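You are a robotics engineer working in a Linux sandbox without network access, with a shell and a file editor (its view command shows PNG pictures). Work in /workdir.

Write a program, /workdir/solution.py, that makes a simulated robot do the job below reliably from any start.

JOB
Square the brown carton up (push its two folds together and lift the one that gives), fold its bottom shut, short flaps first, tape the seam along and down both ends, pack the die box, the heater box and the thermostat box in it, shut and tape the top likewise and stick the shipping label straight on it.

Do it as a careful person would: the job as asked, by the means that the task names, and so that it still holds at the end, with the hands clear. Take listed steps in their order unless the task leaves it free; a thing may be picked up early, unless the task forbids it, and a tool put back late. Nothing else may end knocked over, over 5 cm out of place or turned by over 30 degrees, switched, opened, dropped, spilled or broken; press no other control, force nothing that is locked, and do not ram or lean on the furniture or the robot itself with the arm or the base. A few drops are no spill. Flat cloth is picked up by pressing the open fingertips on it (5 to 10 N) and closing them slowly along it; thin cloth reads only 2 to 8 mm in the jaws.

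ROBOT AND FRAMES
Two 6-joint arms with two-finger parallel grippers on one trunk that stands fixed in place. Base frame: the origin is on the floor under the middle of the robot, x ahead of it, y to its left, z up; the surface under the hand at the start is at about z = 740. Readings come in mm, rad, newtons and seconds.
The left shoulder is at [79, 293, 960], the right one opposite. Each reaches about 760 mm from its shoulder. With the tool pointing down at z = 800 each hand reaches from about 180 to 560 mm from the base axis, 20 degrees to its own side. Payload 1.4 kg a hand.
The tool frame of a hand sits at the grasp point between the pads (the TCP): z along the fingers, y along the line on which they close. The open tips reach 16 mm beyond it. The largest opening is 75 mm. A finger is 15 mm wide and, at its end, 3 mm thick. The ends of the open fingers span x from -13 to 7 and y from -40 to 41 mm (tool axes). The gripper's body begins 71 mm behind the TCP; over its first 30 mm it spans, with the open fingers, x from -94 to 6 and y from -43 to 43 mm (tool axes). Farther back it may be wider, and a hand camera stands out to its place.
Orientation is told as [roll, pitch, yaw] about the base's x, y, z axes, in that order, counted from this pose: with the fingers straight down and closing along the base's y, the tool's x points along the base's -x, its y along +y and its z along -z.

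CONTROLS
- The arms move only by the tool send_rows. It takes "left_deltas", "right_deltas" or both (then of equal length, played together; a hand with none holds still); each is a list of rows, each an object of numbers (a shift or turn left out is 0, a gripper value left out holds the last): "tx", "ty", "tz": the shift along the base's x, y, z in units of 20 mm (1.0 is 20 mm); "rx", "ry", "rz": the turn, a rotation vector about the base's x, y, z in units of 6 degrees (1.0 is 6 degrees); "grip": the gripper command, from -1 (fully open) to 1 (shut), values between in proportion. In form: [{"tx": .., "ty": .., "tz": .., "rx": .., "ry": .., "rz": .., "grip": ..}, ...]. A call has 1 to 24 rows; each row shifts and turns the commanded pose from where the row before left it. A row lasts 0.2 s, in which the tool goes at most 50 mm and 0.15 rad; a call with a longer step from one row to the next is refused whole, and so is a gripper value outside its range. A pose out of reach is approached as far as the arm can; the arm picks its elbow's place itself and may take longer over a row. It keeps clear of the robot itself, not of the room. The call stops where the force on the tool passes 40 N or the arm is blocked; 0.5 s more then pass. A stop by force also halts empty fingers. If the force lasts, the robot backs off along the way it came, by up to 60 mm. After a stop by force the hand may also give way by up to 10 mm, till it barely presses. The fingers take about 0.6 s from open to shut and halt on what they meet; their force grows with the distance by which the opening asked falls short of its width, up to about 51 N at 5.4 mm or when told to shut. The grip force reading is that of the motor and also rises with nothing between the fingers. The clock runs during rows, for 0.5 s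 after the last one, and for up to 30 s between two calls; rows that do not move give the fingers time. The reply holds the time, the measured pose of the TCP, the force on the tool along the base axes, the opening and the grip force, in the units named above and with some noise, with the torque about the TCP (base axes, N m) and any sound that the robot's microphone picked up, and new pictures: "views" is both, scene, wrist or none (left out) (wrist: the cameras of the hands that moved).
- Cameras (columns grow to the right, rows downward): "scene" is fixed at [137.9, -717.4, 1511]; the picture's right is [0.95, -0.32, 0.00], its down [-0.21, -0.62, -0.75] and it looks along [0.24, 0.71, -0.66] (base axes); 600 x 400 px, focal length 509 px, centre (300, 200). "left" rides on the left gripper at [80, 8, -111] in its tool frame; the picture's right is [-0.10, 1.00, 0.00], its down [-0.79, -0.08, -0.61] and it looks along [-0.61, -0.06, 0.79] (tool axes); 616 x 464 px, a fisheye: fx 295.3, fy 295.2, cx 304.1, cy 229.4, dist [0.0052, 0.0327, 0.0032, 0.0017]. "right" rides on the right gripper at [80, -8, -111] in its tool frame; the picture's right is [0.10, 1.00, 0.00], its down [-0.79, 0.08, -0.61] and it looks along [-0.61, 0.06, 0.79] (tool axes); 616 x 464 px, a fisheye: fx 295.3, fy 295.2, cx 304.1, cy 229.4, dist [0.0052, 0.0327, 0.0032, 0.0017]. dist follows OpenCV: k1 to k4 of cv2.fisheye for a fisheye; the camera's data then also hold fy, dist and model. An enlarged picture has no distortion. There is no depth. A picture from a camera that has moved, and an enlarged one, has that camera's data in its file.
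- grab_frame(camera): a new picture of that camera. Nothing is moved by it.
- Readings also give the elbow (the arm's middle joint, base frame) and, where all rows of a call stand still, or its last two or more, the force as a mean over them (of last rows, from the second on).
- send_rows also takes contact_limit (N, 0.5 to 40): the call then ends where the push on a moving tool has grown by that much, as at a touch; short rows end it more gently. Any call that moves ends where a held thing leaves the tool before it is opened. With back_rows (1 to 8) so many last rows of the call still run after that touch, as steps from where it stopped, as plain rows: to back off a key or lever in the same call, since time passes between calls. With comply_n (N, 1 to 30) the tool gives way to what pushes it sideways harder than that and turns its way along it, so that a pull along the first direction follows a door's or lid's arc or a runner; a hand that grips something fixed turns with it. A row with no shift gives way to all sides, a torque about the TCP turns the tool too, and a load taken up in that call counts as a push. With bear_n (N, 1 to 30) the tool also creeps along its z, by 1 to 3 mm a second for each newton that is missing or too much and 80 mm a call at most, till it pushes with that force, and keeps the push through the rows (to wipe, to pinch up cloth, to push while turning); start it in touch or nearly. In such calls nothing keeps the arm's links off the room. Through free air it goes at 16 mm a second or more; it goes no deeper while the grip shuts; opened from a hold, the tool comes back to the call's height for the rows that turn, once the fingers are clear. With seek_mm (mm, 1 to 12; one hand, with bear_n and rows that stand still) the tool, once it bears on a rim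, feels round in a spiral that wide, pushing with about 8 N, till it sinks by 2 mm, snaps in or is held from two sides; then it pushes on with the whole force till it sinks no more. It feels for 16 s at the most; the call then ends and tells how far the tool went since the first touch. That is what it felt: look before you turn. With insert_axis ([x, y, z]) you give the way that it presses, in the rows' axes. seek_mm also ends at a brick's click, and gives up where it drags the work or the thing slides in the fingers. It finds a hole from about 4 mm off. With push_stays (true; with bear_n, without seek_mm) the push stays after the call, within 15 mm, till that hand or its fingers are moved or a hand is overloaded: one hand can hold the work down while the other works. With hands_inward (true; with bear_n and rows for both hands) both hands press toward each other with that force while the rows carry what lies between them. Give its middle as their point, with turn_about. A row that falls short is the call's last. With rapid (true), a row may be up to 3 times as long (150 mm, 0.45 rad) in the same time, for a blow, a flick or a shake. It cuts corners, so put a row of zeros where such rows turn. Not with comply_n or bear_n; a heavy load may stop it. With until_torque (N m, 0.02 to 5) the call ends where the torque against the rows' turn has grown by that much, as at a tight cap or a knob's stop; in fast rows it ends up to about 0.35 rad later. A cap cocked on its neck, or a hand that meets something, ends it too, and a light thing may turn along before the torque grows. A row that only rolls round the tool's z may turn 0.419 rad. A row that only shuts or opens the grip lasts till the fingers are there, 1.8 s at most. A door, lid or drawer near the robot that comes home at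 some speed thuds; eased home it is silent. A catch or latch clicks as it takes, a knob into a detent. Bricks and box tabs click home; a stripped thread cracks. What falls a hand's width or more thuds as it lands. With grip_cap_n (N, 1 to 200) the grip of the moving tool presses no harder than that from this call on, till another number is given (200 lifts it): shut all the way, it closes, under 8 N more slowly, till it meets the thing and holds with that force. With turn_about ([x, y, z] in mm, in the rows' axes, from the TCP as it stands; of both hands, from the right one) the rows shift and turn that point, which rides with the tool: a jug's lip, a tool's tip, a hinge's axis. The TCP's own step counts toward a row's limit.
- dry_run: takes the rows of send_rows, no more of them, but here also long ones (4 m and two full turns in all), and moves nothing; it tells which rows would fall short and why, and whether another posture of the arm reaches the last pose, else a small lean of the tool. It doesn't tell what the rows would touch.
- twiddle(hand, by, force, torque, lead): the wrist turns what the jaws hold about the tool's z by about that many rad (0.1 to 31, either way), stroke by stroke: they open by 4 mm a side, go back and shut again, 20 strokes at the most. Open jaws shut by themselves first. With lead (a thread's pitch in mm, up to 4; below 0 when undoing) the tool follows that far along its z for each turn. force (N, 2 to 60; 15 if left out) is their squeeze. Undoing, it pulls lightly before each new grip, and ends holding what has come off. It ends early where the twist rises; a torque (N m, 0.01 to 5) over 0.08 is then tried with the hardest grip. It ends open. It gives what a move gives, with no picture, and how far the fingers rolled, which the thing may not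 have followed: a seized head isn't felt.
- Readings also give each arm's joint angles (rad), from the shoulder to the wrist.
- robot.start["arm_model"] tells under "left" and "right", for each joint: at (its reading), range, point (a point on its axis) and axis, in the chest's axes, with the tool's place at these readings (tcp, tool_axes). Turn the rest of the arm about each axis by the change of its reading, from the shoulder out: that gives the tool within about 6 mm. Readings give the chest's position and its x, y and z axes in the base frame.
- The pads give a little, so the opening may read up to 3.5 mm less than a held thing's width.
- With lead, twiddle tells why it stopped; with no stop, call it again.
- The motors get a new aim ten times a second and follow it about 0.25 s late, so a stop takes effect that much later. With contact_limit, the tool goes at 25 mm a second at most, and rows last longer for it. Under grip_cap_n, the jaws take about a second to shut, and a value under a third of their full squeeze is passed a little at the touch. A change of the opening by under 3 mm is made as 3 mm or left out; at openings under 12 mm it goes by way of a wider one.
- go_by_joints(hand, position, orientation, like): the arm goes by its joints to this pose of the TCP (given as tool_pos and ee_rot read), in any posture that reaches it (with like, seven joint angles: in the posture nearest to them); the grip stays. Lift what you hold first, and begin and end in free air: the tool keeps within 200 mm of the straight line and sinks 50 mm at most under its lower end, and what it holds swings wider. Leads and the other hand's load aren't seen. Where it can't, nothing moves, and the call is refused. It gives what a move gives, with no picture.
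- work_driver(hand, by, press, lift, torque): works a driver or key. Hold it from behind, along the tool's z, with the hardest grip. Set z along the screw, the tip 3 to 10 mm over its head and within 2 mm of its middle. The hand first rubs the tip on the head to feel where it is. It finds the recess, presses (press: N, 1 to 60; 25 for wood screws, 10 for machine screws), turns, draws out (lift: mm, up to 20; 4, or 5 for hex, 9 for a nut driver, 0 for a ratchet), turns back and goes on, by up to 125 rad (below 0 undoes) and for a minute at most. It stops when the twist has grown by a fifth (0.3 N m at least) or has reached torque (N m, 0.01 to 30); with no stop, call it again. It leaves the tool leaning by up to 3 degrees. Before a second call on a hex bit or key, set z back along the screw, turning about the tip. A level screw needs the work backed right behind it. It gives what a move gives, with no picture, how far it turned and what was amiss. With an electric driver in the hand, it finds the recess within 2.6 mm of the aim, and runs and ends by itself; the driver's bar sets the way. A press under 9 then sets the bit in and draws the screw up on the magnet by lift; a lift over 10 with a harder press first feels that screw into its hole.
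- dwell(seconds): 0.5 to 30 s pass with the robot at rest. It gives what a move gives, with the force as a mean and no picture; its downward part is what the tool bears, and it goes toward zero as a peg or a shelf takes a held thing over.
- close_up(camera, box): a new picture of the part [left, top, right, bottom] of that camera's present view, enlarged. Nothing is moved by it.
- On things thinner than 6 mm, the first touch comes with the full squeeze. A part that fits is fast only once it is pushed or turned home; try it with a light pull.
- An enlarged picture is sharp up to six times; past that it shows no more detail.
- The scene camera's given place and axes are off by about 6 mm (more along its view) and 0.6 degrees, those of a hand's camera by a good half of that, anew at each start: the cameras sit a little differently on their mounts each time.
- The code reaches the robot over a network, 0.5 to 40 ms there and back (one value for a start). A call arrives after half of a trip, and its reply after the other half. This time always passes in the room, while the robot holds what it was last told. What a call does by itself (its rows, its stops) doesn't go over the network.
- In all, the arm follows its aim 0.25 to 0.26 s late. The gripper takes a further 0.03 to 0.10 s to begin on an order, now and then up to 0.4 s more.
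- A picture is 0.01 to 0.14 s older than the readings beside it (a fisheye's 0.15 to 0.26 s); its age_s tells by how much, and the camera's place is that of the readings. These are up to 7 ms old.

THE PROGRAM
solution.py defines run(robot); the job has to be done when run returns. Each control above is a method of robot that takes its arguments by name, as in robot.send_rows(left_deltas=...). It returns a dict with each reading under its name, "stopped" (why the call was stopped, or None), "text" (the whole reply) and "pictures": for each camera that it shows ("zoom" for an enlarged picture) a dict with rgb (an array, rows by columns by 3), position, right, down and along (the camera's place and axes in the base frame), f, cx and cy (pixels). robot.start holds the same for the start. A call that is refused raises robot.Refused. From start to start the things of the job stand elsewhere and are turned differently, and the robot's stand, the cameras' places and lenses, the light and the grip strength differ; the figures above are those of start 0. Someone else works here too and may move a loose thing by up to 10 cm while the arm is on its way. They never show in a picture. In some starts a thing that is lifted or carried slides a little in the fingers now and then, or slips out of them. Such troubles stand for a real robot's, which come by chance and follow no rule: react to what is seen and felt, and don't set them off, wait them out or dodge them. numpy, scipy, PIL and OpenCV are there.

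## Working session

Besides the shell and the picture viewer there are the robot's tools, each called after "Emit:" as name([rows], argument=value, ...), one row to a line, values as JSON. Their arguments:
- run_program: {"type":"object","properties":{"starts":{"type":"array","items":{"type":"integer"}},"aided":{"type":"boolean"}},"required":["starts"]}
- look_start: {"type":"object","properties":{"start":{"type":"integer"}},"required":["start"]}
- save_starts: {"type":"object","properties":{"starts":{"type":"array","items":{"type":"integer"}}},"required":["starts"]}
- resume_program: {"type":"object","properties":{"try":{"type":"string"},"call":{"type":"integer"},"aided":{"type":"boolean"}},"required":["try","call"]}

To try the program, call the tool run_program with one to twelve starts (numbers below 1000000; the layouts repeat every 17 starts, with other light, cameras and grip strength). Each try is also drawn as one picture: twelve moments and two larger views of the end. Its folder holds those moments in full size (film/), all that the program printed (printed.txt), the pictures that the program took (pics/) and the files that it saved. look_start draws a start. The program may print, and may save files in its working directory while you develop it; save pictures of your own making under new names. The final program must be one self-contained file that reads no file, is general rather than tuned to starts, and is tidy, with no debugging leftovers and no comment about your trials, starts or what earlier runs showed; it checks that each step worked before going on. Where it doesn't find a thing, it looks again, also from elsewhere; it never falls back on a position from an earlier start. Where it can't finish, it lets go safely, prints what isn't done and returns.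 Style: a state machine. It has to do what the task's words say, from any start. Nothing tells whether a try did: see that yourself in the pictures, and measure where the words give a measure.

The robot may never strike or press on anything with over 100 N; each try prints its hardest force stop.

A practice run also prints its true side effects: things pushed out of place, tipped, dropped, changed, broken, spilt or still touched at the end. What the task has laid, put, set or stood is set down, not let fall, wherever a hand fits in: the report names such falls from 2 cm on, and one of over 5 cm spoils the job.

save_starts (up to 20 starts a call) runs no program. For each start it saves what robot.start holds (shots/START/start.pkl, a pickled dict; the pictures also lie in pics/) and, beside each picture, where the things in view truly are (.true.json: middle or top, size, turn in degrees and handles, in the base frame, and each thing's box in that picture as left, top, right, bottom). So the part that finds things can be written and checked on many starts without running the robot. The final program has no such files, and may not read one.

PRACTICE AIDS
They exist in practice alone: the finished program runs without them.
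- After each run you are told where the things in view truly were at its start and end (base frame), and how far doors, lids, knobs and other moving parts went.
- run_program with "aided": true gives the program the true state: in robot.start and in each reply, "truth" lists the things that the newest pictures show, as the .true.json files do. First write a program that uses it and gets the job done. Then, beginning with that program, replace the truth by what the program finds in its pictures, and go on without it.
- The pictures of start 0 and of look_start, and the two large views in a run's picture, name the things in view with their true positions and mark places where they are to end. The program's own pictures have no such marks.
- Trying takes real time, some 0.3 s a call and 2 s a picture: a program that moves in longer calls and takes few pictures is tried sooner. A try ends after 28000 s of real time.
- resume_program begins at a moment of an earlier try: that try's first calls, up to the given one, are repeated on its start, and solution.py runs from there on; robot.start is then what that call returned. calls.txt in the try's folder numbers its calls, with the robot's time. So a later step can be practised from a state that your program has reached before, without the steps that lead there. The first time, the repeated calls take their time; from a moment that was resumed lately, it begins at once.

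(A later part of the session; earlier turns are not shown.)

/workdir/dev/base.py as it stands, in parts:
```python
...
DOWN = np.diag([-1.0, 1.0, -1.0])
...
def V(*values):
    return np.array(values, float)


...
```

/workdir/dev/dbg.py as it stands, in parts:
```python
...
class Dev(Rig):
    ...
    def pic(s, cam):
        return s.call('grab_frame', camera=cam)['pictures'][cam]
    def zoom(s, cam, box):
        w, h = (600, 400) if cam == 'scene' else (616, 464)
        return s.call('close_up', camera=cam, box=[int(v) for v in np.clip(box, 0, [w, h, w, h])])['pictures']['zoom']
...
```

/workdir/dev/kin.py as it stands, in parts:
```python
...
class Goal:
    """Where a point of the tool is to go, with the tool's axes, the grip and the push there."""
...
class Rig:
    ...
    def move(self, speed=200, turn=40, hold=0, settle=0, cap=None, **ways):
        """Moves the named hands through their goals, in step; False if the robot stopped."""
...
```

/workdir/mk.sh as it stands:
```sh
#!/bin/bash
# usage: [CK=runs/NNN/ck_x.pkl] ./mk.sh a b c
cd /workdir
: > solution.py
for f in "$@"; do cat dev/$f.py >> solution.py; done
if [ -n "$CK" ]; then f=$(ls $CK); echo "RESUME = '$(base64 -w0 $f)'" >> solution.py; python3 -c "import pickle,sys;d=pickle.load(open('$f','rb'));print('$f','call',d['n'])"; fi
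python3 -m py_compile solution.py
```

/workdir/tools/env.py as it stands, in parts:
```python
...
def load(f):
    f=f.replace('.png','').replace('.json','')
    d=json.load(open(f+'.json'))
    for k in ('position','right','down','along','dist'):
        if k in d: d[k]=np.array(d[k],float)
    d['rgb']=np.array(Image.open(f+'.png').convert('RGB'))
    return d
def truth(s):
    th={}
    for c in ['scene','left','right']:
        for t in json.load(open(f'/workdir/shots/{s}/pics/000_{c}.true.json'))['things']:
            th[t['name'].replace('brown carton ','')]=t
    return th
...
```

```bash
cd /workdir; python3 - <<'E'
from PIL import Image, ImageDraw
W=Image.new('RGB',(500*4,333*5))
for s in range(17):
    im=Image.open(f'shots/{s}/pics/000_scene.png').convert('RGB').resize((500,333),Image.LANCZOS)
    ImageDraw.Draw(im).text((2,2),str(s),fill=(255,255,0))
    W.paste(im,((s%4)*500,(s//4)*333))
W.save('/tmp/all.png')
E
cat > /tmp/l.py <<'E'
exec(open('/workdir/tools/env.py').read())
for s in range(17):
    T=truth(s); p=load(f'/workdir/shots/{s}/pics/000_scene.png')
    o=f"{s} cam{p['position'].round()} f{p['f']:.0f} "
    for n in ('brown carton','die box','heater box','thermostat box','label feeder','red tape gun','leaflet'):
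        if n in T: t=T[n]; o+=f" {n.split()[0][:3]}({t['centre'][0]:.0f},{t['centre'][1]:.0f},{t['yaw']:.0f})"
    print(o, set(T)-{'brown carton','die box','heater box','thermostat box','label feeder','red tape gun','leaflet','shipping label','inside'}-{k for k in T if 'flap' in k or 'wall' in k})
E
python3 /tmp/l.py
```

```text
0 cam[ 138. -717. 1511.] f509  bro(304,-127,-30) die(359,264,-163) hea(245,66,-157) the(384,99,-127) lab(542,121,-104) red(414,-441,30) set()
1 cam[ 302. -322. 1733.] f550  die(400,52,10) hea(386,271,19) the(522,66,10) lab(535,263,-96) set()
2 cam[ -454. -1155.  1730.] f550  bro(430,-14,-98) die(592,103,-47) hea(343,170,-16) the(296,374,-28) lab(486,319,-116) red(392,-423,6) set()
3 cam[ 113.   25. 1842.] f426  bro(361,-120,-126) die(385,81,-60) hea(283,313,-129) the(363,203,-85) lab(519,151,-90) red(440,-452,-2) set()
4 cam[ 261. -210. 1770.] f517  bro(420,-60,-78) die(342,129,-169) hea(417,368,-17) the(333,237,17) lab(541,148,-75) red(432,-400,32) set()
5 cam[ 138.  -55. 1791.] f494  bro(368,-143,-84) die(306,45,86) hea(242,207,63) the(463,58,-14) lab(488,185,-101) set()
6 cam[ 310. -277. 1707.] f550  bro(443,-40,-69) die(438,140,-147) hea(418,330,-87) the(602,91,-126) lab(598,287,-53) set()
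7 cam[ 187. -257. 1722.] f550  bro(395,-84,-103) die(309,111,-2) hea(246,216,-96) the(367,236,-125) lab(517,184,-114) lea(675,-159,-77) set()
8 cam[ 169. -421. 2027.] f550  bro(412,-149,-93) die(450,51,145) hea(411,180,82) the(645,18,116) lab(613,185,-90) set()
9 cam[ -30.  -48. 2150.] f550  bro(420,-150,-98) die(254,74,-20) hea(304,228,-44) the(379,88,90) lab(494,92,-101) lea(692,-260,-84) set()
10 cam[  63. -831. 1720.] f550  bro(368,-74,-63) die(282,146,-143) hea(409,325,6) the(402,158,-73) lab(536,176,-62) red(476,-448,2) set()
11 cam[ -18.  -74. 1768.] f550  die(212,156,-121) hea(341,222,-165) the(443,64,-47) lab(486,195,-90) red(364,-466,10) lea(729,-170,-90) set()
12 cam[ 324. -678. 1433.] f541  bro(390,-30,-90) die(497,123,-1) hea(336,335,151) the(305,233,179) lab(536,245,-90) set()
13 cam[ 298.  -70. 1830.] f427  bro(409,-108,-75) die(382,92,-169) hea(477,218,117) the(521,88,-83) set()
14 cam[  28.  213. 2046.] f550  die(263,126,-93) hea(386,138,60) the(355,311,38) lab(545,187,-103) lea(686,-141,-91) set()
15 cam[  86. -596. 1483.] f454  bro(337,-79,-123) die(240,128,-69) hea(310,338,105) the(362,154,119) set()
16 cam[ 200. -809. 1426.] f475  bro(350,-191,-90) die(265,36,179) hea(318,165,-80) the(375,-19,-168) lab(480,165,-82) set()
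```

View /tmp/all.png

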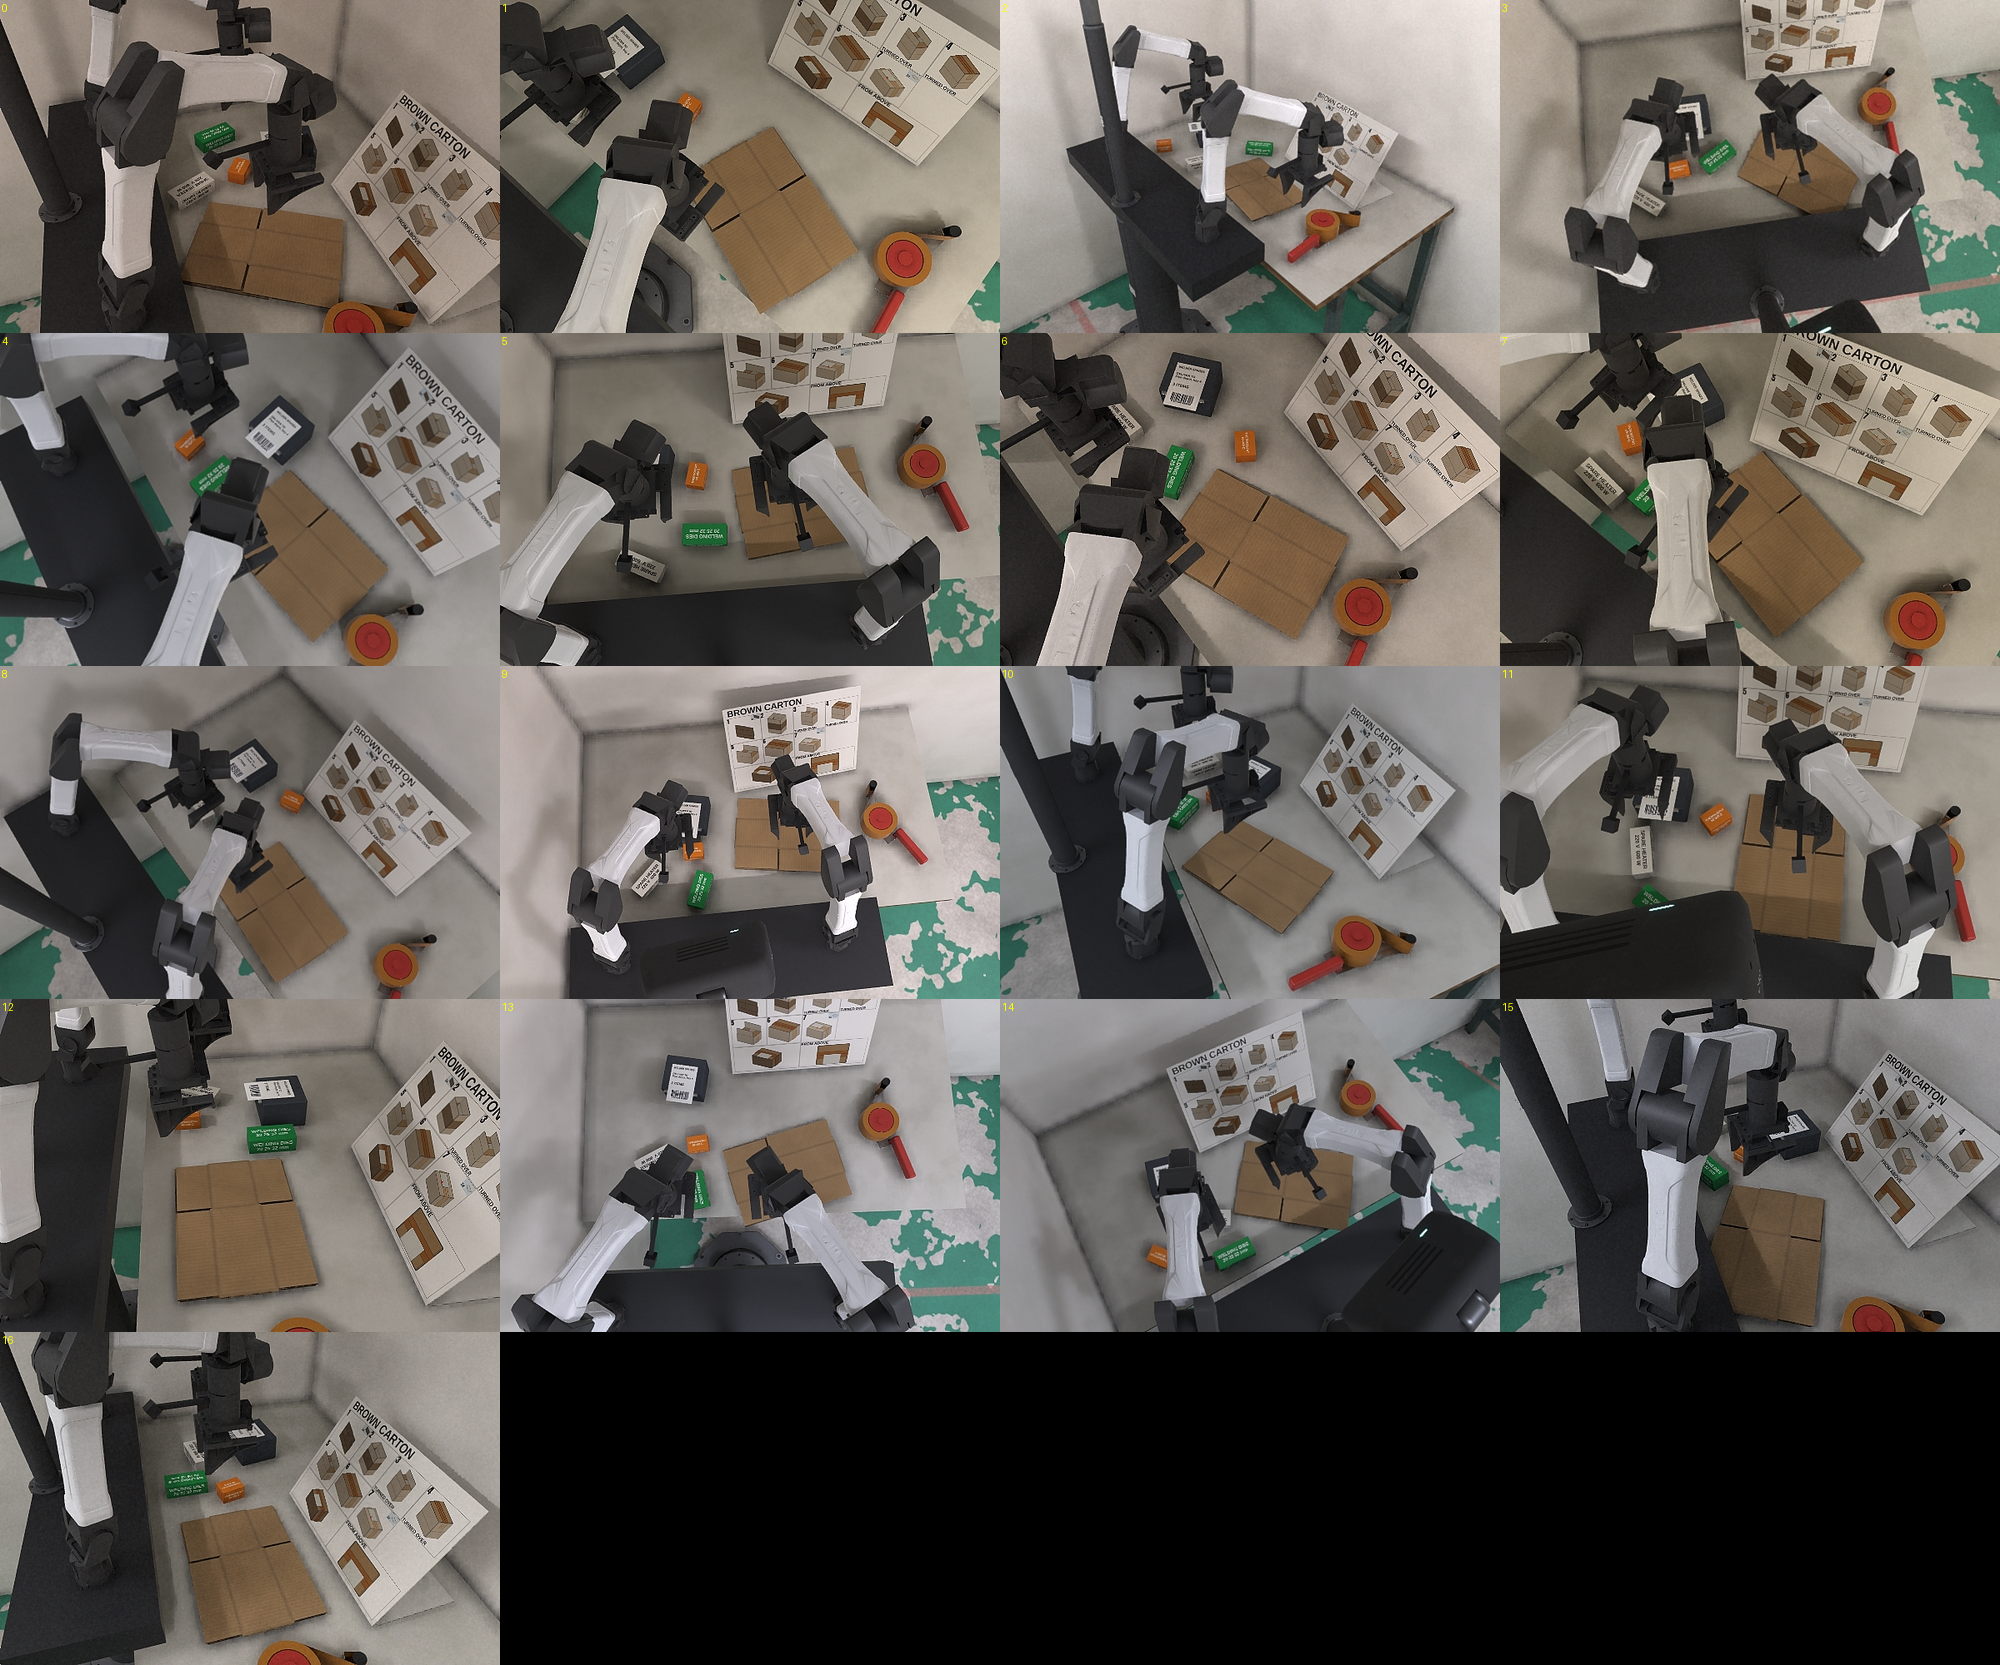

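```bash
cd /workdir; cat > dev/t1.py <<'E'
def run(robot):
    import time, os
    t0=time.time(); c0=time.process_time()
    b=Dev(robot)
    for k in range(3):
        b.move(left=Goal(V(300,330,1050),DOWN),right=Goal(V(300,-330,1050),DOWN),speed=60)
        b.move(left=Goal(V(350,170,960),DOWN),right=Goal(V(350,-170,960),DOWN),speed=60)
    t1=time.time()
    b.pic('scene'); t2=time.time(); b.zoom('scene',[100,100,400,300]); t3=time.time(); b.pic('left'); t4=time.time()
    print('wall',round(t0%10000),round(t1-t0,1),round(t2-t1,1),round(t3-t2,1),round(t4-t3,1),'sim',b.now['clock'],'cpu',round(time.process_time()-c0,2),os.cpu_count())
E
./mk.sh base kin cam dbg t1
```

```text
(no output)
```

Emit:
run_program(starts=[0,1,2,3,4,5,6,7,8,9,10,11])

```text
start 0: the program ran to its end; ended at 25 s after 9 calls; force stops 0; side effects: none; picture: runs/058_start0/film.png
truly, at the start (base frame, mm): brown carton middle [304.0, -127.0, 742.0], turned -30.0 degrees; die box middle [359.0, 264.0, 760.0], turned -163.0 degrees; brown carton inside top [281.0, -166.0, 813.0], turned -30.0 degrees; heater box middle [245.0, 66.0, 758.0], turned -157.0 degrees; thermostat box middle [384.0, 99.0, 759.0], turned -127.0 degrees; shipping label middle [517.0, 127.0, 815.0], turned -104.0 degrees; brown carton back wall middle [425.0, -198.0, 751.0], turned to 178.0 degrees (shut 90.0, open 0.0); brown carton back bottom flap middle [381.0, -272.0, 751.0], turned to 0.0 degrees (shut 90.0, open 0.0); brown carton front bottom flap middle [260.0, -202.0, 742.0], turned to 0.0 degrees (shut 90.0, open 0.0); brown carton left wall middle [278.0, -112.0, 748.0], turned to 2.0 degrees (shut 90.0, open 0.0); brown carton left bottom flap middle [236.0, -183.0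, 748.0], turned to 0.0 degrees (shut 90.0, open 0.0); brown carton back top flap middle [468.0, -124.0, 751.0], turned to 0.0 degrees (shut 90.0, open 0.0); brown carton front top flap middle [348.0, -53.0, 742.0], turned to 0.0 degrees (shut 90.0, open 0.0); brown carton left top flap middle [320.0, -41.0, 748.0], turned to 0.0 degrees (shut 90.0, open 0.0); label feeder middle [542.0, 121.0, 777.0], turned -104.0 degrees; red tape gun middle [414.0, -441.0, 769.0], turned 30.0 degrees
truly, at the end (base frame, mm): brown carton middle [304.0, -127.0, 742.0], turned -30.0 degrees; die box middle [359.0, 264.0, 760.0], turned -163.0 degrees; brown carton inside top [281.0, -166.0, 813.0], turned -30.0 degrees; heater box middle [245.0, 66.0, 758.0], turned -157.0 degrees; thermostat box middle [384.0, 99.0, 759.0], turned -127.0 degrees; shipping label middle [517.0, 127.0, 815.0], turned -104.0 degrees; brown carton back wall middle [425.0, -198.0, 751.0], turned to 178.0 degrees (shut 90.0, open 0.0); brown carton left wall middle [278.0, -112.0, 748.0], turned to 2.0 degrees (shut 90.0, open 0.0); brown carton back bottom flap middle [381.0, -272.0, 751.0], turned to 0.0 degrees (shut 90.0, open 0.0); brown carton front bottom flap middle [260.0, -202.0, 742.0], turned to 0.0 degrees (shut 90.0, open 0.0); brown carton left bottom flap middle [236.0, -183.0, 748.0], turned to 0.0 degrees (shut 90.0, open 0.0); brown carton back top flap middle [468.0, -124.0, 751.0], turned to 0.0 degrees (shut 90.0, open 0.0); brown carton front top flap middle [348.0, -53.0, 742.0], turned to 0.0 degrees (shut 90.0, open 0.0); brown carton left top flap middle [320.0, -41.0, 748.0], turned to 0.0 degrees (shut 90.0, open 0.0); label feeder middle [542.0, 121.0, 777.0], turned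 -104.0 degrees; red tape gun middle [414.0, -441.0, 769.0], turned 30.0 degrees
truly, parts that move: brown carton back wall turns from 90 (shut) to 0 (open) degrees: 178 at the start, 178 to 178 on the way, 178 at the end; brown carton back bottom flap turns from 90 (shut) to 0 (open) degrees: 0 at the start, 0 to 0 on the way, 0 at the end; brown carton front bottom flap turns from 90 (shut) to 0 (open) degrees: 0 at the start, 0 to 0 on the way, 0 at the end; brown carton left wall turns from 90 (shut) to 0 (open) degrees: 2 at the start, 2 to 2 on the way, 2 at the end; brown carton left bottom flap turns from 90 (shut) to 0 (open) degrees: 0 at the start, 0 to 0 on the way, 0 at the end; brown carton back top flap turns from 90 (shut) to 0 (open) degrees: 0 at the start, 0 to 0 on the way, 0 at the end; brown carton front top flap turns from 90 (shut) to 0 (open) degrees: 0 at the start, 0 to 0 on the way, 0 at the end; brown carton left top flap turns from 90 (shut) to 0 (open) degrees: 0 at the start, 0 to 0 on the way, 0 at the end
[1] IK MISS 23
[3] IK MISS 23
[5] IK MISS 23
wall 5182 16.9 0.7 0.4 0.7 sim 25.1 cpu 0.69 2

start 1: the program ran to its end; ended at 26 s after 9 calls; force stops 0; side effects: none; picture: runs/058_start1/film.png
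truly, at the start (base frame, mm): die box middle [400.0, 52.0, 760.0], turned 10.0 degrees; brown carton inside top [439.0, -148.0, 813.0], turned -108.0 degrees; heater box middle [386.0, 271.0, 758.0], turned 19.0 degrees; thermostat box middle [522.0, 66.0, 759.0], turned 10.0 degrees; shipping label middle [509.0, 266.0, 815.0], turned -96.0 degrees; brown carton left bottom flap middle [412.0, -108.0, 748.0], turned to 0.0 degrees (shut 90.0, open 0.0); brown carton front bottom flap middle [399.0, -135.0, 742.0], turned to 0.0 degrees (shut 90.0, open 0.0); brown carton back bottom flap middle [356.0, -268.0, 751.0], turned to 0.0 degrees (shut 90.0, open 0.0); brown carton left wall middle [491.0, -133.0, 748.0], turned to 2.0 degrees (shut 90.0, open 0.0); brown carton back wall middle [438.0, -295.0, 751.0], turned to 178.0 degrees (shut 90.0, open 0.0); label feeder middle [535.0, 263.0, 777.0], turned -96.0 degrees; brown carton left top flap middle [569.0, -159.0, 748.0], turned to 0.0 degrees (shut 90.0, open 0.0); brown carton front top flap middle [563.0, -189.0, 742.0], turned to 0.0 degrees (shut 90.0, open 0.0); brown carton back top flap middle [520.0, -322.0, 751.0], turned to 0.0 degrees (shut 90.0, open 0.0)
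truly, at the end (base frame, mm): brown carton middle [481.0, -162.0, 742.0], turned -108.0 degrees; die box middle [400.0, 52.0, 760.0], turned 10.0 degrees; brown carton inside top [439.0, -148.0, 813.0], turned -108.0 degrees; heater box middle [386.0, 271.0, 758.0], turned 19.0 degrees; thermostat box middle [522.0, 66.0, 759.0], turned 10.0 degrees; shipping label middle [509.0, 266.0, 815.0], turned -96.0 degrees; brown carton front bottom flap middle [399.0, -135.0, 742.0], turned to 0.0 degrees (shut 90.0, open 0.0); brown carton left bottom flap middle [412.0, -108.0, 748.0], turned to 0.0 degrees (shut 90.0, open 0.0); brown carton back bottom flap middle [356.0, -268.0, 751.0], turned to 0.0 degrees (shut 90.0, open 0.0); brown carton left wall middle [491.0, -133.0, 748.0], turned to 2.0 degrees (shut 90.0, open 0.0); brown carton back wall middle [438.0, -295.0, 751.0], turned to 178.0 degrees (shut 90.0, open 0.0); label feeder middle [535.0, 263.0, 777.0], turned -96.0 degrees; brown carton left top flap middle [569.0, -159.0, 748.0], turned to 0.0 degrees (shut 90.0, open 0.0); brown carton front top flap middle [563.0, -189.0, 742.0], turned to 0.0 degrees (shut 90.0, open 0.0); brown carton back top flap middle [520.0, -322.0, 751.0], turned to 0.0 degrees (shut 90.0, open 0.0); red tape gun middle [527.0, -514.0, 769.0], turned 7.0 degrees
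truly, parts that move: brown carton left bottom flap turns from 90 (shut) to 0 (open) degrees: 0 at the start, 0 to 0 on the way, 0 at the end; brown carton front bottom flap turns from 90 (shut) to 0 (open) degrees: 0 at the start, 0 to 0 on the way, 0 at the end; brown carton back bottom flap turns from 90 (shut) to 0 (open) degrees: 0 at the start, 0 to 0 on the way, 0 at the end; brown carton left wall turns from 90 (shut) to 0 (open) degrees: 2 at the start, 2 to 2 on the way, 2 at the end; brown carton back wall turns from 90 (shut) to 0 (open) degrees: 178 at the start, 178 to 178 on the way, 178 at the end; brown carton left top flap turns from 90 (shut) to 0 (open) degrees: 0 at the start, 0 to 0 on the way, 0 at the end; brown carton front top flap turns from 90 (shut) to 0 (open) degrees: 0 at the start, 0 to 0 on the way, 0 at the end; brown carton back top flap turns from 90 (shut) to 0 (open) degrees: 0 at the start, 0 to 0 on the way, 0 at the end
[1] IK MISS 23
[3] IK MISS 23
[5] IK MISS 23
wall 5142 18.7 0.7 0.6 0.8 sim 25.6 cpu 0.75 2

start 2: the program ran to its end; ended at 25 s after 9 calls; force stops 0; side effects: none; picture: runs/058_start2/film.png
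truly, at the start (base frame, mm): brown carton middle [430.0, -14.0, 742.0], turned -98.0 degrees; die box middle [592.0, 103.0, 760.0], turned -47.0 degrees; brown carton inside top [386.0, -8.0, 813.0], turned -98.0 degrees; heater box middle [343.0, 170.0, 758.0], turned -16.0 degrees; thermostat box middle [296.0, 374.0, 759.0], turned -28.0 degrees; shipping label middle [463.0, 330.0, 815.0], turned -116.0 degrees; red tape gun middle [392.0, -423.0, 769.0], turned 6.0 degrees; label feeder middle [486.0, 319.0, 777.0], turned -116.0 degrees; brown carton left bottom flap middle [353.0, 26.0, 748.0], turned to 0.0 degrees (shut 90.0, open 0.0); brown carton left wall middle [434.0, 16.0, 748.0], turned to 2.0 degrees (shut 90.0, open 0.0); brown carton front bottom flap middle [345.0, -3.0, 742.0], turned to 0.0 degrees (shut 90.0, open 0.0); brown carton right bottom flap middle [326.0, -172.0, 744.0], turned to -0.0 degrees (shut 90.0, open 0.0); brown carton right wall middle [408.0, -183.0, 744.0], turned to 2.0 degrees (shut 90.0, open 0.0); brown carton back bottom flap middle [327.0, -142.0, 751.0], turned to 0.0 degrees (shut 90.0, open 0.0); brown carton left top flap middle [516.0, 5.0, 748.0], turned to 0.0 degrees (shut 90.0, open 0.0); brown carton back wall middle [412.0, -153.0, 751.0], turned to 178.0 degrees (shut 90.0, open 0.0)
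truly, at the end (base frame, mm): brown carton middle [430.0, -14.0, 742.0], turned -98.0 degrees; die box middle [592.0, 103.0, 760.0], turned -47.0 degrees; brown carton inside top [386.0, -8.0, 813.0], turned -98.0 degrees; heater box middle [343.0, 170.0, 758.0], turned -16.0 degrees; thermostat box middle [296.0, 374.0, 759.0], turned -28.0 degrees; shipping label middle [463.0, 330.0, 815.0], turned -116.0 degrees; brown carton back bottom flap middle [327.0, -142.0, 751.0], turned to 0.0 degrees (shut 90.0, open 0.0); brown carton right bottom flap middle [326.0, -172.0, 744.0], turned to -0.0 degrees (shut 90.0, open 0.0); brown carton back wall middle [412.0, -153.0, 751.0], turned to 178.0 degrees (shut 90.0, open 0.0); brown carton right wall middle [408.0, -183.0, 744.0], turned to 2.0 degrees (shut 90.0, open 0.0); brown carton back top flap middle [498.0, -164.0, 751.0], turned to 0.0 degrees (shut 90.0, open 0.0); brown carton right top flap middle [490.0, -194.0, 744.0], turned to -0.0 degrees (shut 90.0, open 0.0); brown carton left bottom flap middle [353.0, 26.0, 748.0], turned to 0.0 degrees (shut 90.0, open 0.0); label feeder middle [486.0, 319.0, 777.0], turned -116.0 degrees; brown carton front bottom flap middle [345.0, -3.0, 742.0], turned to 0.0 degrees (shut 90.0, open 0.0); brown carton left wall middle [434.0, 16.0, 748.0], turned to 2.0 degrees (shut 90.0, open 0.0)
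truly, parts that move: brown carton left bottom flap turns from 90 (shut) to 0 (open) degrees: 0 at the start, 0 to 0 on the way, 0 at the end; brown carton left wall turns from 90 (shut) to 0 (open) degrees: 2 at the start, 2 to 2 on the way, 2 at the end; brown carton front bottom flap turns from 90 (shut) to 0 (open) degrees: 0 at the start, 0 to 0 on the way, 0 at the end; brown carton right bottom flap turns from 90 (shut) to 0 (open) degrees: -0 at the start, -0 to -0 on the way, -0 at the end; brown carton right wall turns from 90 (shut) to 0 (open) degrees: 2 at the start, 2 to 2 on the way, 2 at the end; brown carton back bottom flap turns from 90 (shut) to 0 (open) degrees: 0 at the start, 0 to 0 on the way, 0 at the end; brown carton left top flap turns from 90 (shut) to 0 (open) degrees: 0 at the start, 0 to 0 on the way, 0 at the end; brown carton back wall turns from 90 (shut) to 0 (open) degrees: 178 at the start, 178 to 178 on the way, 178 at the end
[1] IK MISS 23
[3] IK MISS 23
[5] IK MISS 23
wall 5141 17.4 1.0 0.6 2.4 sim 24.6 cpu 0.73 2

start 3: the program ran to its end; ended at 26 s after 9 calls; force stops 0; side effects: none; picture: runs/058_start3/film.png
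truly, at the start (base frame, mm): brown carton middle [361.0, -120.0, 742.0], turned -126.0 degrees; die box middle [385.0, 81.0, 760.0], turned -60.0 degrees; brown carton inside top [324.0, -94.0, 813.0], turned -126.0 degrees; heater box middle [283.0, 313.0, 758.0], turned -129.0 degrees; thermostat box middle [363.0, 203.0, 759.0], turned -85.0 degrees; shipping label middle [493.0, 151.0, 815.0], turned -90.0 degrees; brown carton left bottom flap middle [311.0, -48.0, 748.0], turned to 0.0 degrees (shut 90.0, open 0.0); brown carton left wall middle [378.0, -96.0, 748.0], turned to 2.0 degrees (shut 90.0, open 0.0); brown carton front bottom flap middle [290.0, -70.0, 742.0], turned to 0.0 degrees (shut 90.0, open 0.0); brown carton back wall middle [279.0, -234.0, 751.0], turned to 178.0 degrees (shut 90.0, open 0.0); brown carton back bottom flap middle [209.0, -184.0, 751.0], turned to 0.0 degrees (shut 90.0, open 0.0); brown carton left top flap middle [445.0, -144.0, 748.0], turned to 0.0 degrees (shut 90.0, open 0.0); label feeder middle [519.0, 151.0, 777.0], turned -90.0 degrees; brown carton front top flap middle [431.0, -171.0, 742.0], turned to 0.0 degrees (shut 90.0, open 0.0); brown carton back top flap middle [349.0, -284.0, 751.0], turned to 0.0 degrees (shut 90.0, open 0.0); red tape gun middle [440.0, -452.0, 769.0], turned -2.0 degrees
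truly, at the end (base frame, mm): brown carton middle [361.0, -120.0, 742.0], turned -126.0 degrees; die box middle [385.0, 81.0, 760.0], turned -60.0 degrees; brown carton inside top [324.0, -94.0, 813.0], turned -126.0 degrees; heater box middle [283.0, 313.0, 758.0], turned -129.0 degrees; thermostat box middle [363.0, 203.0, 759.0], turned -85.0 degrees; shipping label middle [493.0, 151.0, 815.0], turned -90.0 degrees; brown carton left wall middle [378.0, -96.0, 748.0], turned to 2.0 degrees (shut 90.0, open 0.0); brown carton back wall middle [279.0, -234.0, 751.0], turned to 178.0 degrees (shut 90.0, open 0.0); brown carton front top flap middle [431.0, -171.0, 742.0], turned to 0.0 degrees (shut 90.0, open 0.0); brown carton left top flap middle [445.0, -144.0, 748.0], turned to 0.0 degrees (shut 90.0, open 0.0); brown carton back top flap middle [349.0, -284.0, 751.0], turned to 0.0 degrees (shut 90.0, open 0.0); brown carton front bottom flap middle [290.0, -70.0, 742.0], turned to 0.0 degrees (shut 90.0, open 0.0); brown carton left bottom flap middle [311.0, -48.0, 748.0], turned to 0.0 degrees (shut 90.0, open 0.0); label feeder middle [519.0, 151.0, 777.0], turned -90.0 degrees; brown carton back bottom flap middle [209.0, -184.0, 751.0], turned to 0.0 degrees (shut 90.0, open 0.0); red tape gun middle [440.0, -452.0, 769.0], turned -2.0 degrees
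truly, parts that move: brown carton left bottom flap turns from 90 (shut) to 0 (open) degrees: 0 at the start, 0 to 0 on the way, 0 at the end; brown carton left wall turns from 90 (shut) to 0 (open) degrees: 2 at the start, 2 to 2 on the way, 2 at the end; brown carton front bottom flap turns from 90 (shut) to 0 (open) degrees: 0 at the start, 0 to 0 on the way, 0 at the end; brown carton back wall turns from 90 (shut) to 0 (open) degrees: 178 at the start, 178 to 178 on the way, 178 at the end; brown carton back bottom flap turns from 90 (shut) to 0 (open) degrees: 0 at the start, 0 to 0 on the way, 0 at the end; brown carton left top flap turns from 90 (shut) to 0 (open) degrees: 0 at the start, 0 to 0 on the way, 0 at the end; brown carton front top flap turns from 90 (shut) to 0 (open) degrees: 0 at the start, 0 to 0 on the way, 0 at the end; brown carton back top flap turns from 90 (shut) to 0 (open) degrees: 0 at the start, 0 to 0 on the way, 0 at the end
[1] IK MISS 23
[3] IK MISS 23
[5] IK MISS 23
wall 5178 18.0 0.5 0.4 0.8 sim 25.9 cpu 0.74 2

start 4: the program ran to its end; ended at 26 s after 9 calls; force stops 0; side effects: none; picture: runs/058_start4/film.png
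truly, at the start (base frame, mm): brown carton middle [420.0, -60.0, 742.0], turned -78.0 degrees; die box middle [342.0, 129.0, 760.0], turned -169.0 degrees; brown carton inside top [377.0, -69.0, 813.0], turned -78.0 degrees; heater box middle [417.0, 368.0, 758.0], turned -17.0 degrees; thermostat box middle [333.0, 237.0, 759.0], turned 17.0 degrees; shipping label middle [516.0, 141.0, 815.0], turned -75.0 degrees; brown carton left bottom flap middle [334.0, -48.0, 748.0], turned to 0.0 degrees (shut 90.0, open 0.0); brown carton front bottom flap middle [336.0, -78.0, 742.0], turned to 0.0 degrees (shut 90.0, open 0.0); label feeder middle [541.0, 148.0, 777.0], turned -75.0 degrees; brown carton left wall middle [414.0, -31.0, 748.0], turned to 2.0 degrees (shut 90.0, open 0.0); brown carton back bottom flap middle [364.0, -215.0, 751.0], turned to 0.0 degrees (shut 90.0, open 0.0); brown carton left top flap middle [495.0, -14.0, 748.0], turned to 0.0 degrees (shut 90.0, open 0.0); brown carton back wall middle [449.0, -197.0, 751.0], turned to 178.0 degrees (shut 90.0, open 0.0); brown carton front top flap middle [505.0, -43.0, 742.0], turned to 0.0 degrees (shut 90.0, open 0.0); brown carton back top flap middle [533.0, -180.0, 751.0], turned to 0.0 degrees (shut 90.0, open 0.0); red tape gun middle [432.0, -400.0, 769.0], turned 32.0 degrees
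truly, at the end (base frame, mm): brown carton middle [420.0, -60.0, 742.0], turned -78.0 degrees; die box middle [342.0, 129.0, 760.0], turned -169.0 degrees; brown carton inside top [377.0, -69.0, 813.0], turned -78.0 degrees; heater box middle [417.0, 368.0, 758.0], turned -17.0 degrees; thermostat box middle [333.0, 237.0, 759.0], turned 17.0 degrees; shipping label middle [516.0, 141.0, 815.0], turned -75.0 degrees; brown carton back bottom flap middle [364.0, -215.0, 751.0], turned to 0.0 degrees (shut 90.0, open 0.0); brown carton back wall middle [449.0, -197.0, 751.0], turned to 178.0 degrees (shut 90.0, open 0.0); brown carton front bottom flap middle [336.0, -78.0, 742.0], turned to 0.0 degrees (shut 90.0, open 0.0); brown carton left bottom flap middle [334.0, -48.0, 748.0], turned to 0.0 degrees (shut 90.0, open 0.0); brown carton left wall middle [414.0, -31.0, 748.0], turned to 2.0 degrees (shut 90.0, open 0.0); label feeder middle [541.0, 148.0, 777.0], turned -75.0 degrees; brown carton back top flap middle [533.0, -180.0, 751.0], turned to 0.0 degrees (shut 90.0, open 0.0); brown carton front top flap middle [505.0, -43.0, 742.0], turned to 0.0 degrees (shut 90.0, open 0.0); brown carton left top flap middle [495.0, -14.0, 748.0], turned to 0.0 degrees (shut 90.0, open 0.0); red tape gun middle [432.0, -400.0, 769.0], turned 32.0 degrees
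truly, parts that move: brown carton left bottom flap turns from 90 (shut) to 0 (open) degrees: 0 at the start, 0 to 0 on the way, 0 at the end; brown carton front bottom flap turns from 90 (shut) to 0 (open) degrees: 0 at the start, 0 to 0 on the way, 0 at the end; brown carton left wall turns from 90 (shut) to 0 (open) degrees: 2 at the start, 2 to 2 on the way, 2 at the end; brown carton back bottom flap turns from 90 (shut) to 0 (open) degrees: 0 at the start, 0 to 0 on the way, 0 at the end; brown carton left top flap turns from 90 (shut) to 0 (open) degrees: 0 at the start, 0 to 0 on the way, 0 at the end; brown carton back wall turns from 90 (shut) to 0 (open) degrees: 178 at the start, 178 to 178 on the way, 178 at the end; brown carton front top flap turns from 90 (shut) to 0 (open) degrees: 0 at the start, 0 to 0 on the way, 0 at the end; brown carton back top flap turns from 90 (shut) to 0 (open) degrees: 0 at the start, 0 to 0 on the way, 0 at the end
[1] IK MISS 23
[3] IK MISS 23
[5] IK MISS 23
wall 5163 18.6 0.6 0.4 0.9 sim 26.0 cpu 0.79 2

start 5: the program ran to its end; ended at 25 s after 9 calls; force stops 0; side effects: none; picture: runs/058_start5/film.png
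truly, at the start (base frame, mm): brown carton middle [368.0, -143.0, 742.0], turned -84.0 degrees; die box middle [306.0, 45.0, 760.0], turned 86.0 degrees; brown carton inside top [323.0, -148.0, 813.0], turned -84.0 degrees; heater box middle [242.0, 207.0, 758.0], turned 63.0 degrees; thermostat box middle [463.0, 58.0, 759.0], turned -14.0 degrees; shipping label middle [462.0, 190.0, 815.0], turned -101.0 degrees; brown carton left bottom flap middle [282.0, -122.0, 748.0], turned to 0.0 degrees (shut 90.0, open 0.0); brown carton front bottom flap middle [282.0, -152.0, 742.0], turned to 0.0 degrees (shut 90.0, open 0.0); brown carton left wall middle [364.0, -113.0, 748.0], turned to 2.0 degrees (shut 90.0, open 0.0); label feeder middle [488.0, 185.0, 777.0], turned -101.0 degrees; brown carton back bottom flap middle [298.0, -291.0, 751.0], turned to 0.0 degrees (shut 90.0, open 0.0); brown carton left top flap middle [446.0, -103.0, 748.0], turned to 0.0 degrees (shut 90.0, open 0.0); brown carton back wall middle [384.0, -282.0, 751.0], turned to 178.0 degrees (shut 90.0, open 0.0); brown carton front top flap middle [454.0, -133.0, 742.0], turned to 0.0 degrees (shut 90.0, open 0.0); brown carton back top flap middle [469.0, -272.0, 751.0], turned to 0.0 degrees (shut 90.0, open 0.0)
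truly, at the end (base frame, mm): brown carton middle [368.0, -143.0, 742.0], turned -84.0 degrees; die box middle [306.0, 45.0, 760.0], turned 86.0 degrees; brown carton inside top [323.0, -148.0, 813.0], turned -84.0 degrees; heater box middle [242.0, 207.0, 758.0], turned 63.0 degrees; thermostat box middle [463.0, 58.0, 759.0], turned -14.0 degrees; shipping label middle [462.0, 190.0, 815.0], turned -101.0 degrees; brown carton left wall middle [364.0, -113.0, 748.0], turned to 2.0 degrees (shut 90.0, open 0.0); label feeder middle [488.0, 185.0, 777.0], turned -101.0 degrees; brown carton left bottom flap middle [282.0, -122.0, 748.0], turned to 0.0 degrees (shut 90.0, open 0.0); brown carton front bottom flap middle [282.0, -152.0, 742.0], turned to 0.0 degrees (shut 90.0, open 0.0); brown carton back wall middle [384.0, -282.0, 751.0], turned to 178.0 degrees (shut 90.0, open 0.0); brown carton left top flap middle [446.0, -103.0, 748.0], turned to 0.0 degrees (shut 90.0, open 0.0); brown carton back bottom flap middle [298.0, -291.0, 751.0], turned to 0.0 degrees (shut 90.0, open 0.0); brown carton front top flap middle [454.0, -133.0, 742.0], turned to 0.0 degrees (shut 90.0, open 0.0); brown carton back top flap middle [469.0, -272.0, 751.0], turned to 0.0 degrees (shut 90.0, open 0.0); leaflet middle [716.0, -250.0, 873.0], turned -87.0 degrees
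truly, parts that move: brown carton left bottom flap turns from 90 (shut) to 0 (open) degrees: 0 at the start, 0 to 0 on the way, 0 at the end; brown carton front bottom flap turns from 90 (shut) to 0 (open) degrees: 0 at the start, 0 to 0 on the way, 0 at the end; brown carton left wall turns from 90 (shut) to 0 (open) degrees: 2 at the start, 2 to 2 on the way, 2 at the end; brown carton back bottom flap turns from 90 (shut) to 0 (open) degrees: 0 at the start, 0 to 0 on the way, 0 at the end; brown carton left top flap turns from 90 (shut) to 0 (open) degrees: 0 at the start, 0 to 0 on the way, 0 at the end; brown carton back wall turns from 90 (shut) to 0 (open) degrees: 178 at the start, 178 to 178 on the way, 178 at the end; brown carton front top flap turns from 90 (shut) to 0 (open) degrees: 0 at the start, 0 to 0 on the way, 0 at the end; brown carton back top flap turns from 90 (shut) to 0 (open) degrees: 0 at the start, 0 to 0 on the way, 0 at the end
[1] IK MISS 23
[3] IK MISS 23
[5] IK MISS 23
wall 5140 17.4 0.9 0.7 1.2 sim 25.2 cpu 0.76 2

start 6: the program ran to its end; ended at 27 s after 9 calls; force stops 0; side effects: none; picture: runs/058_start6/film.png
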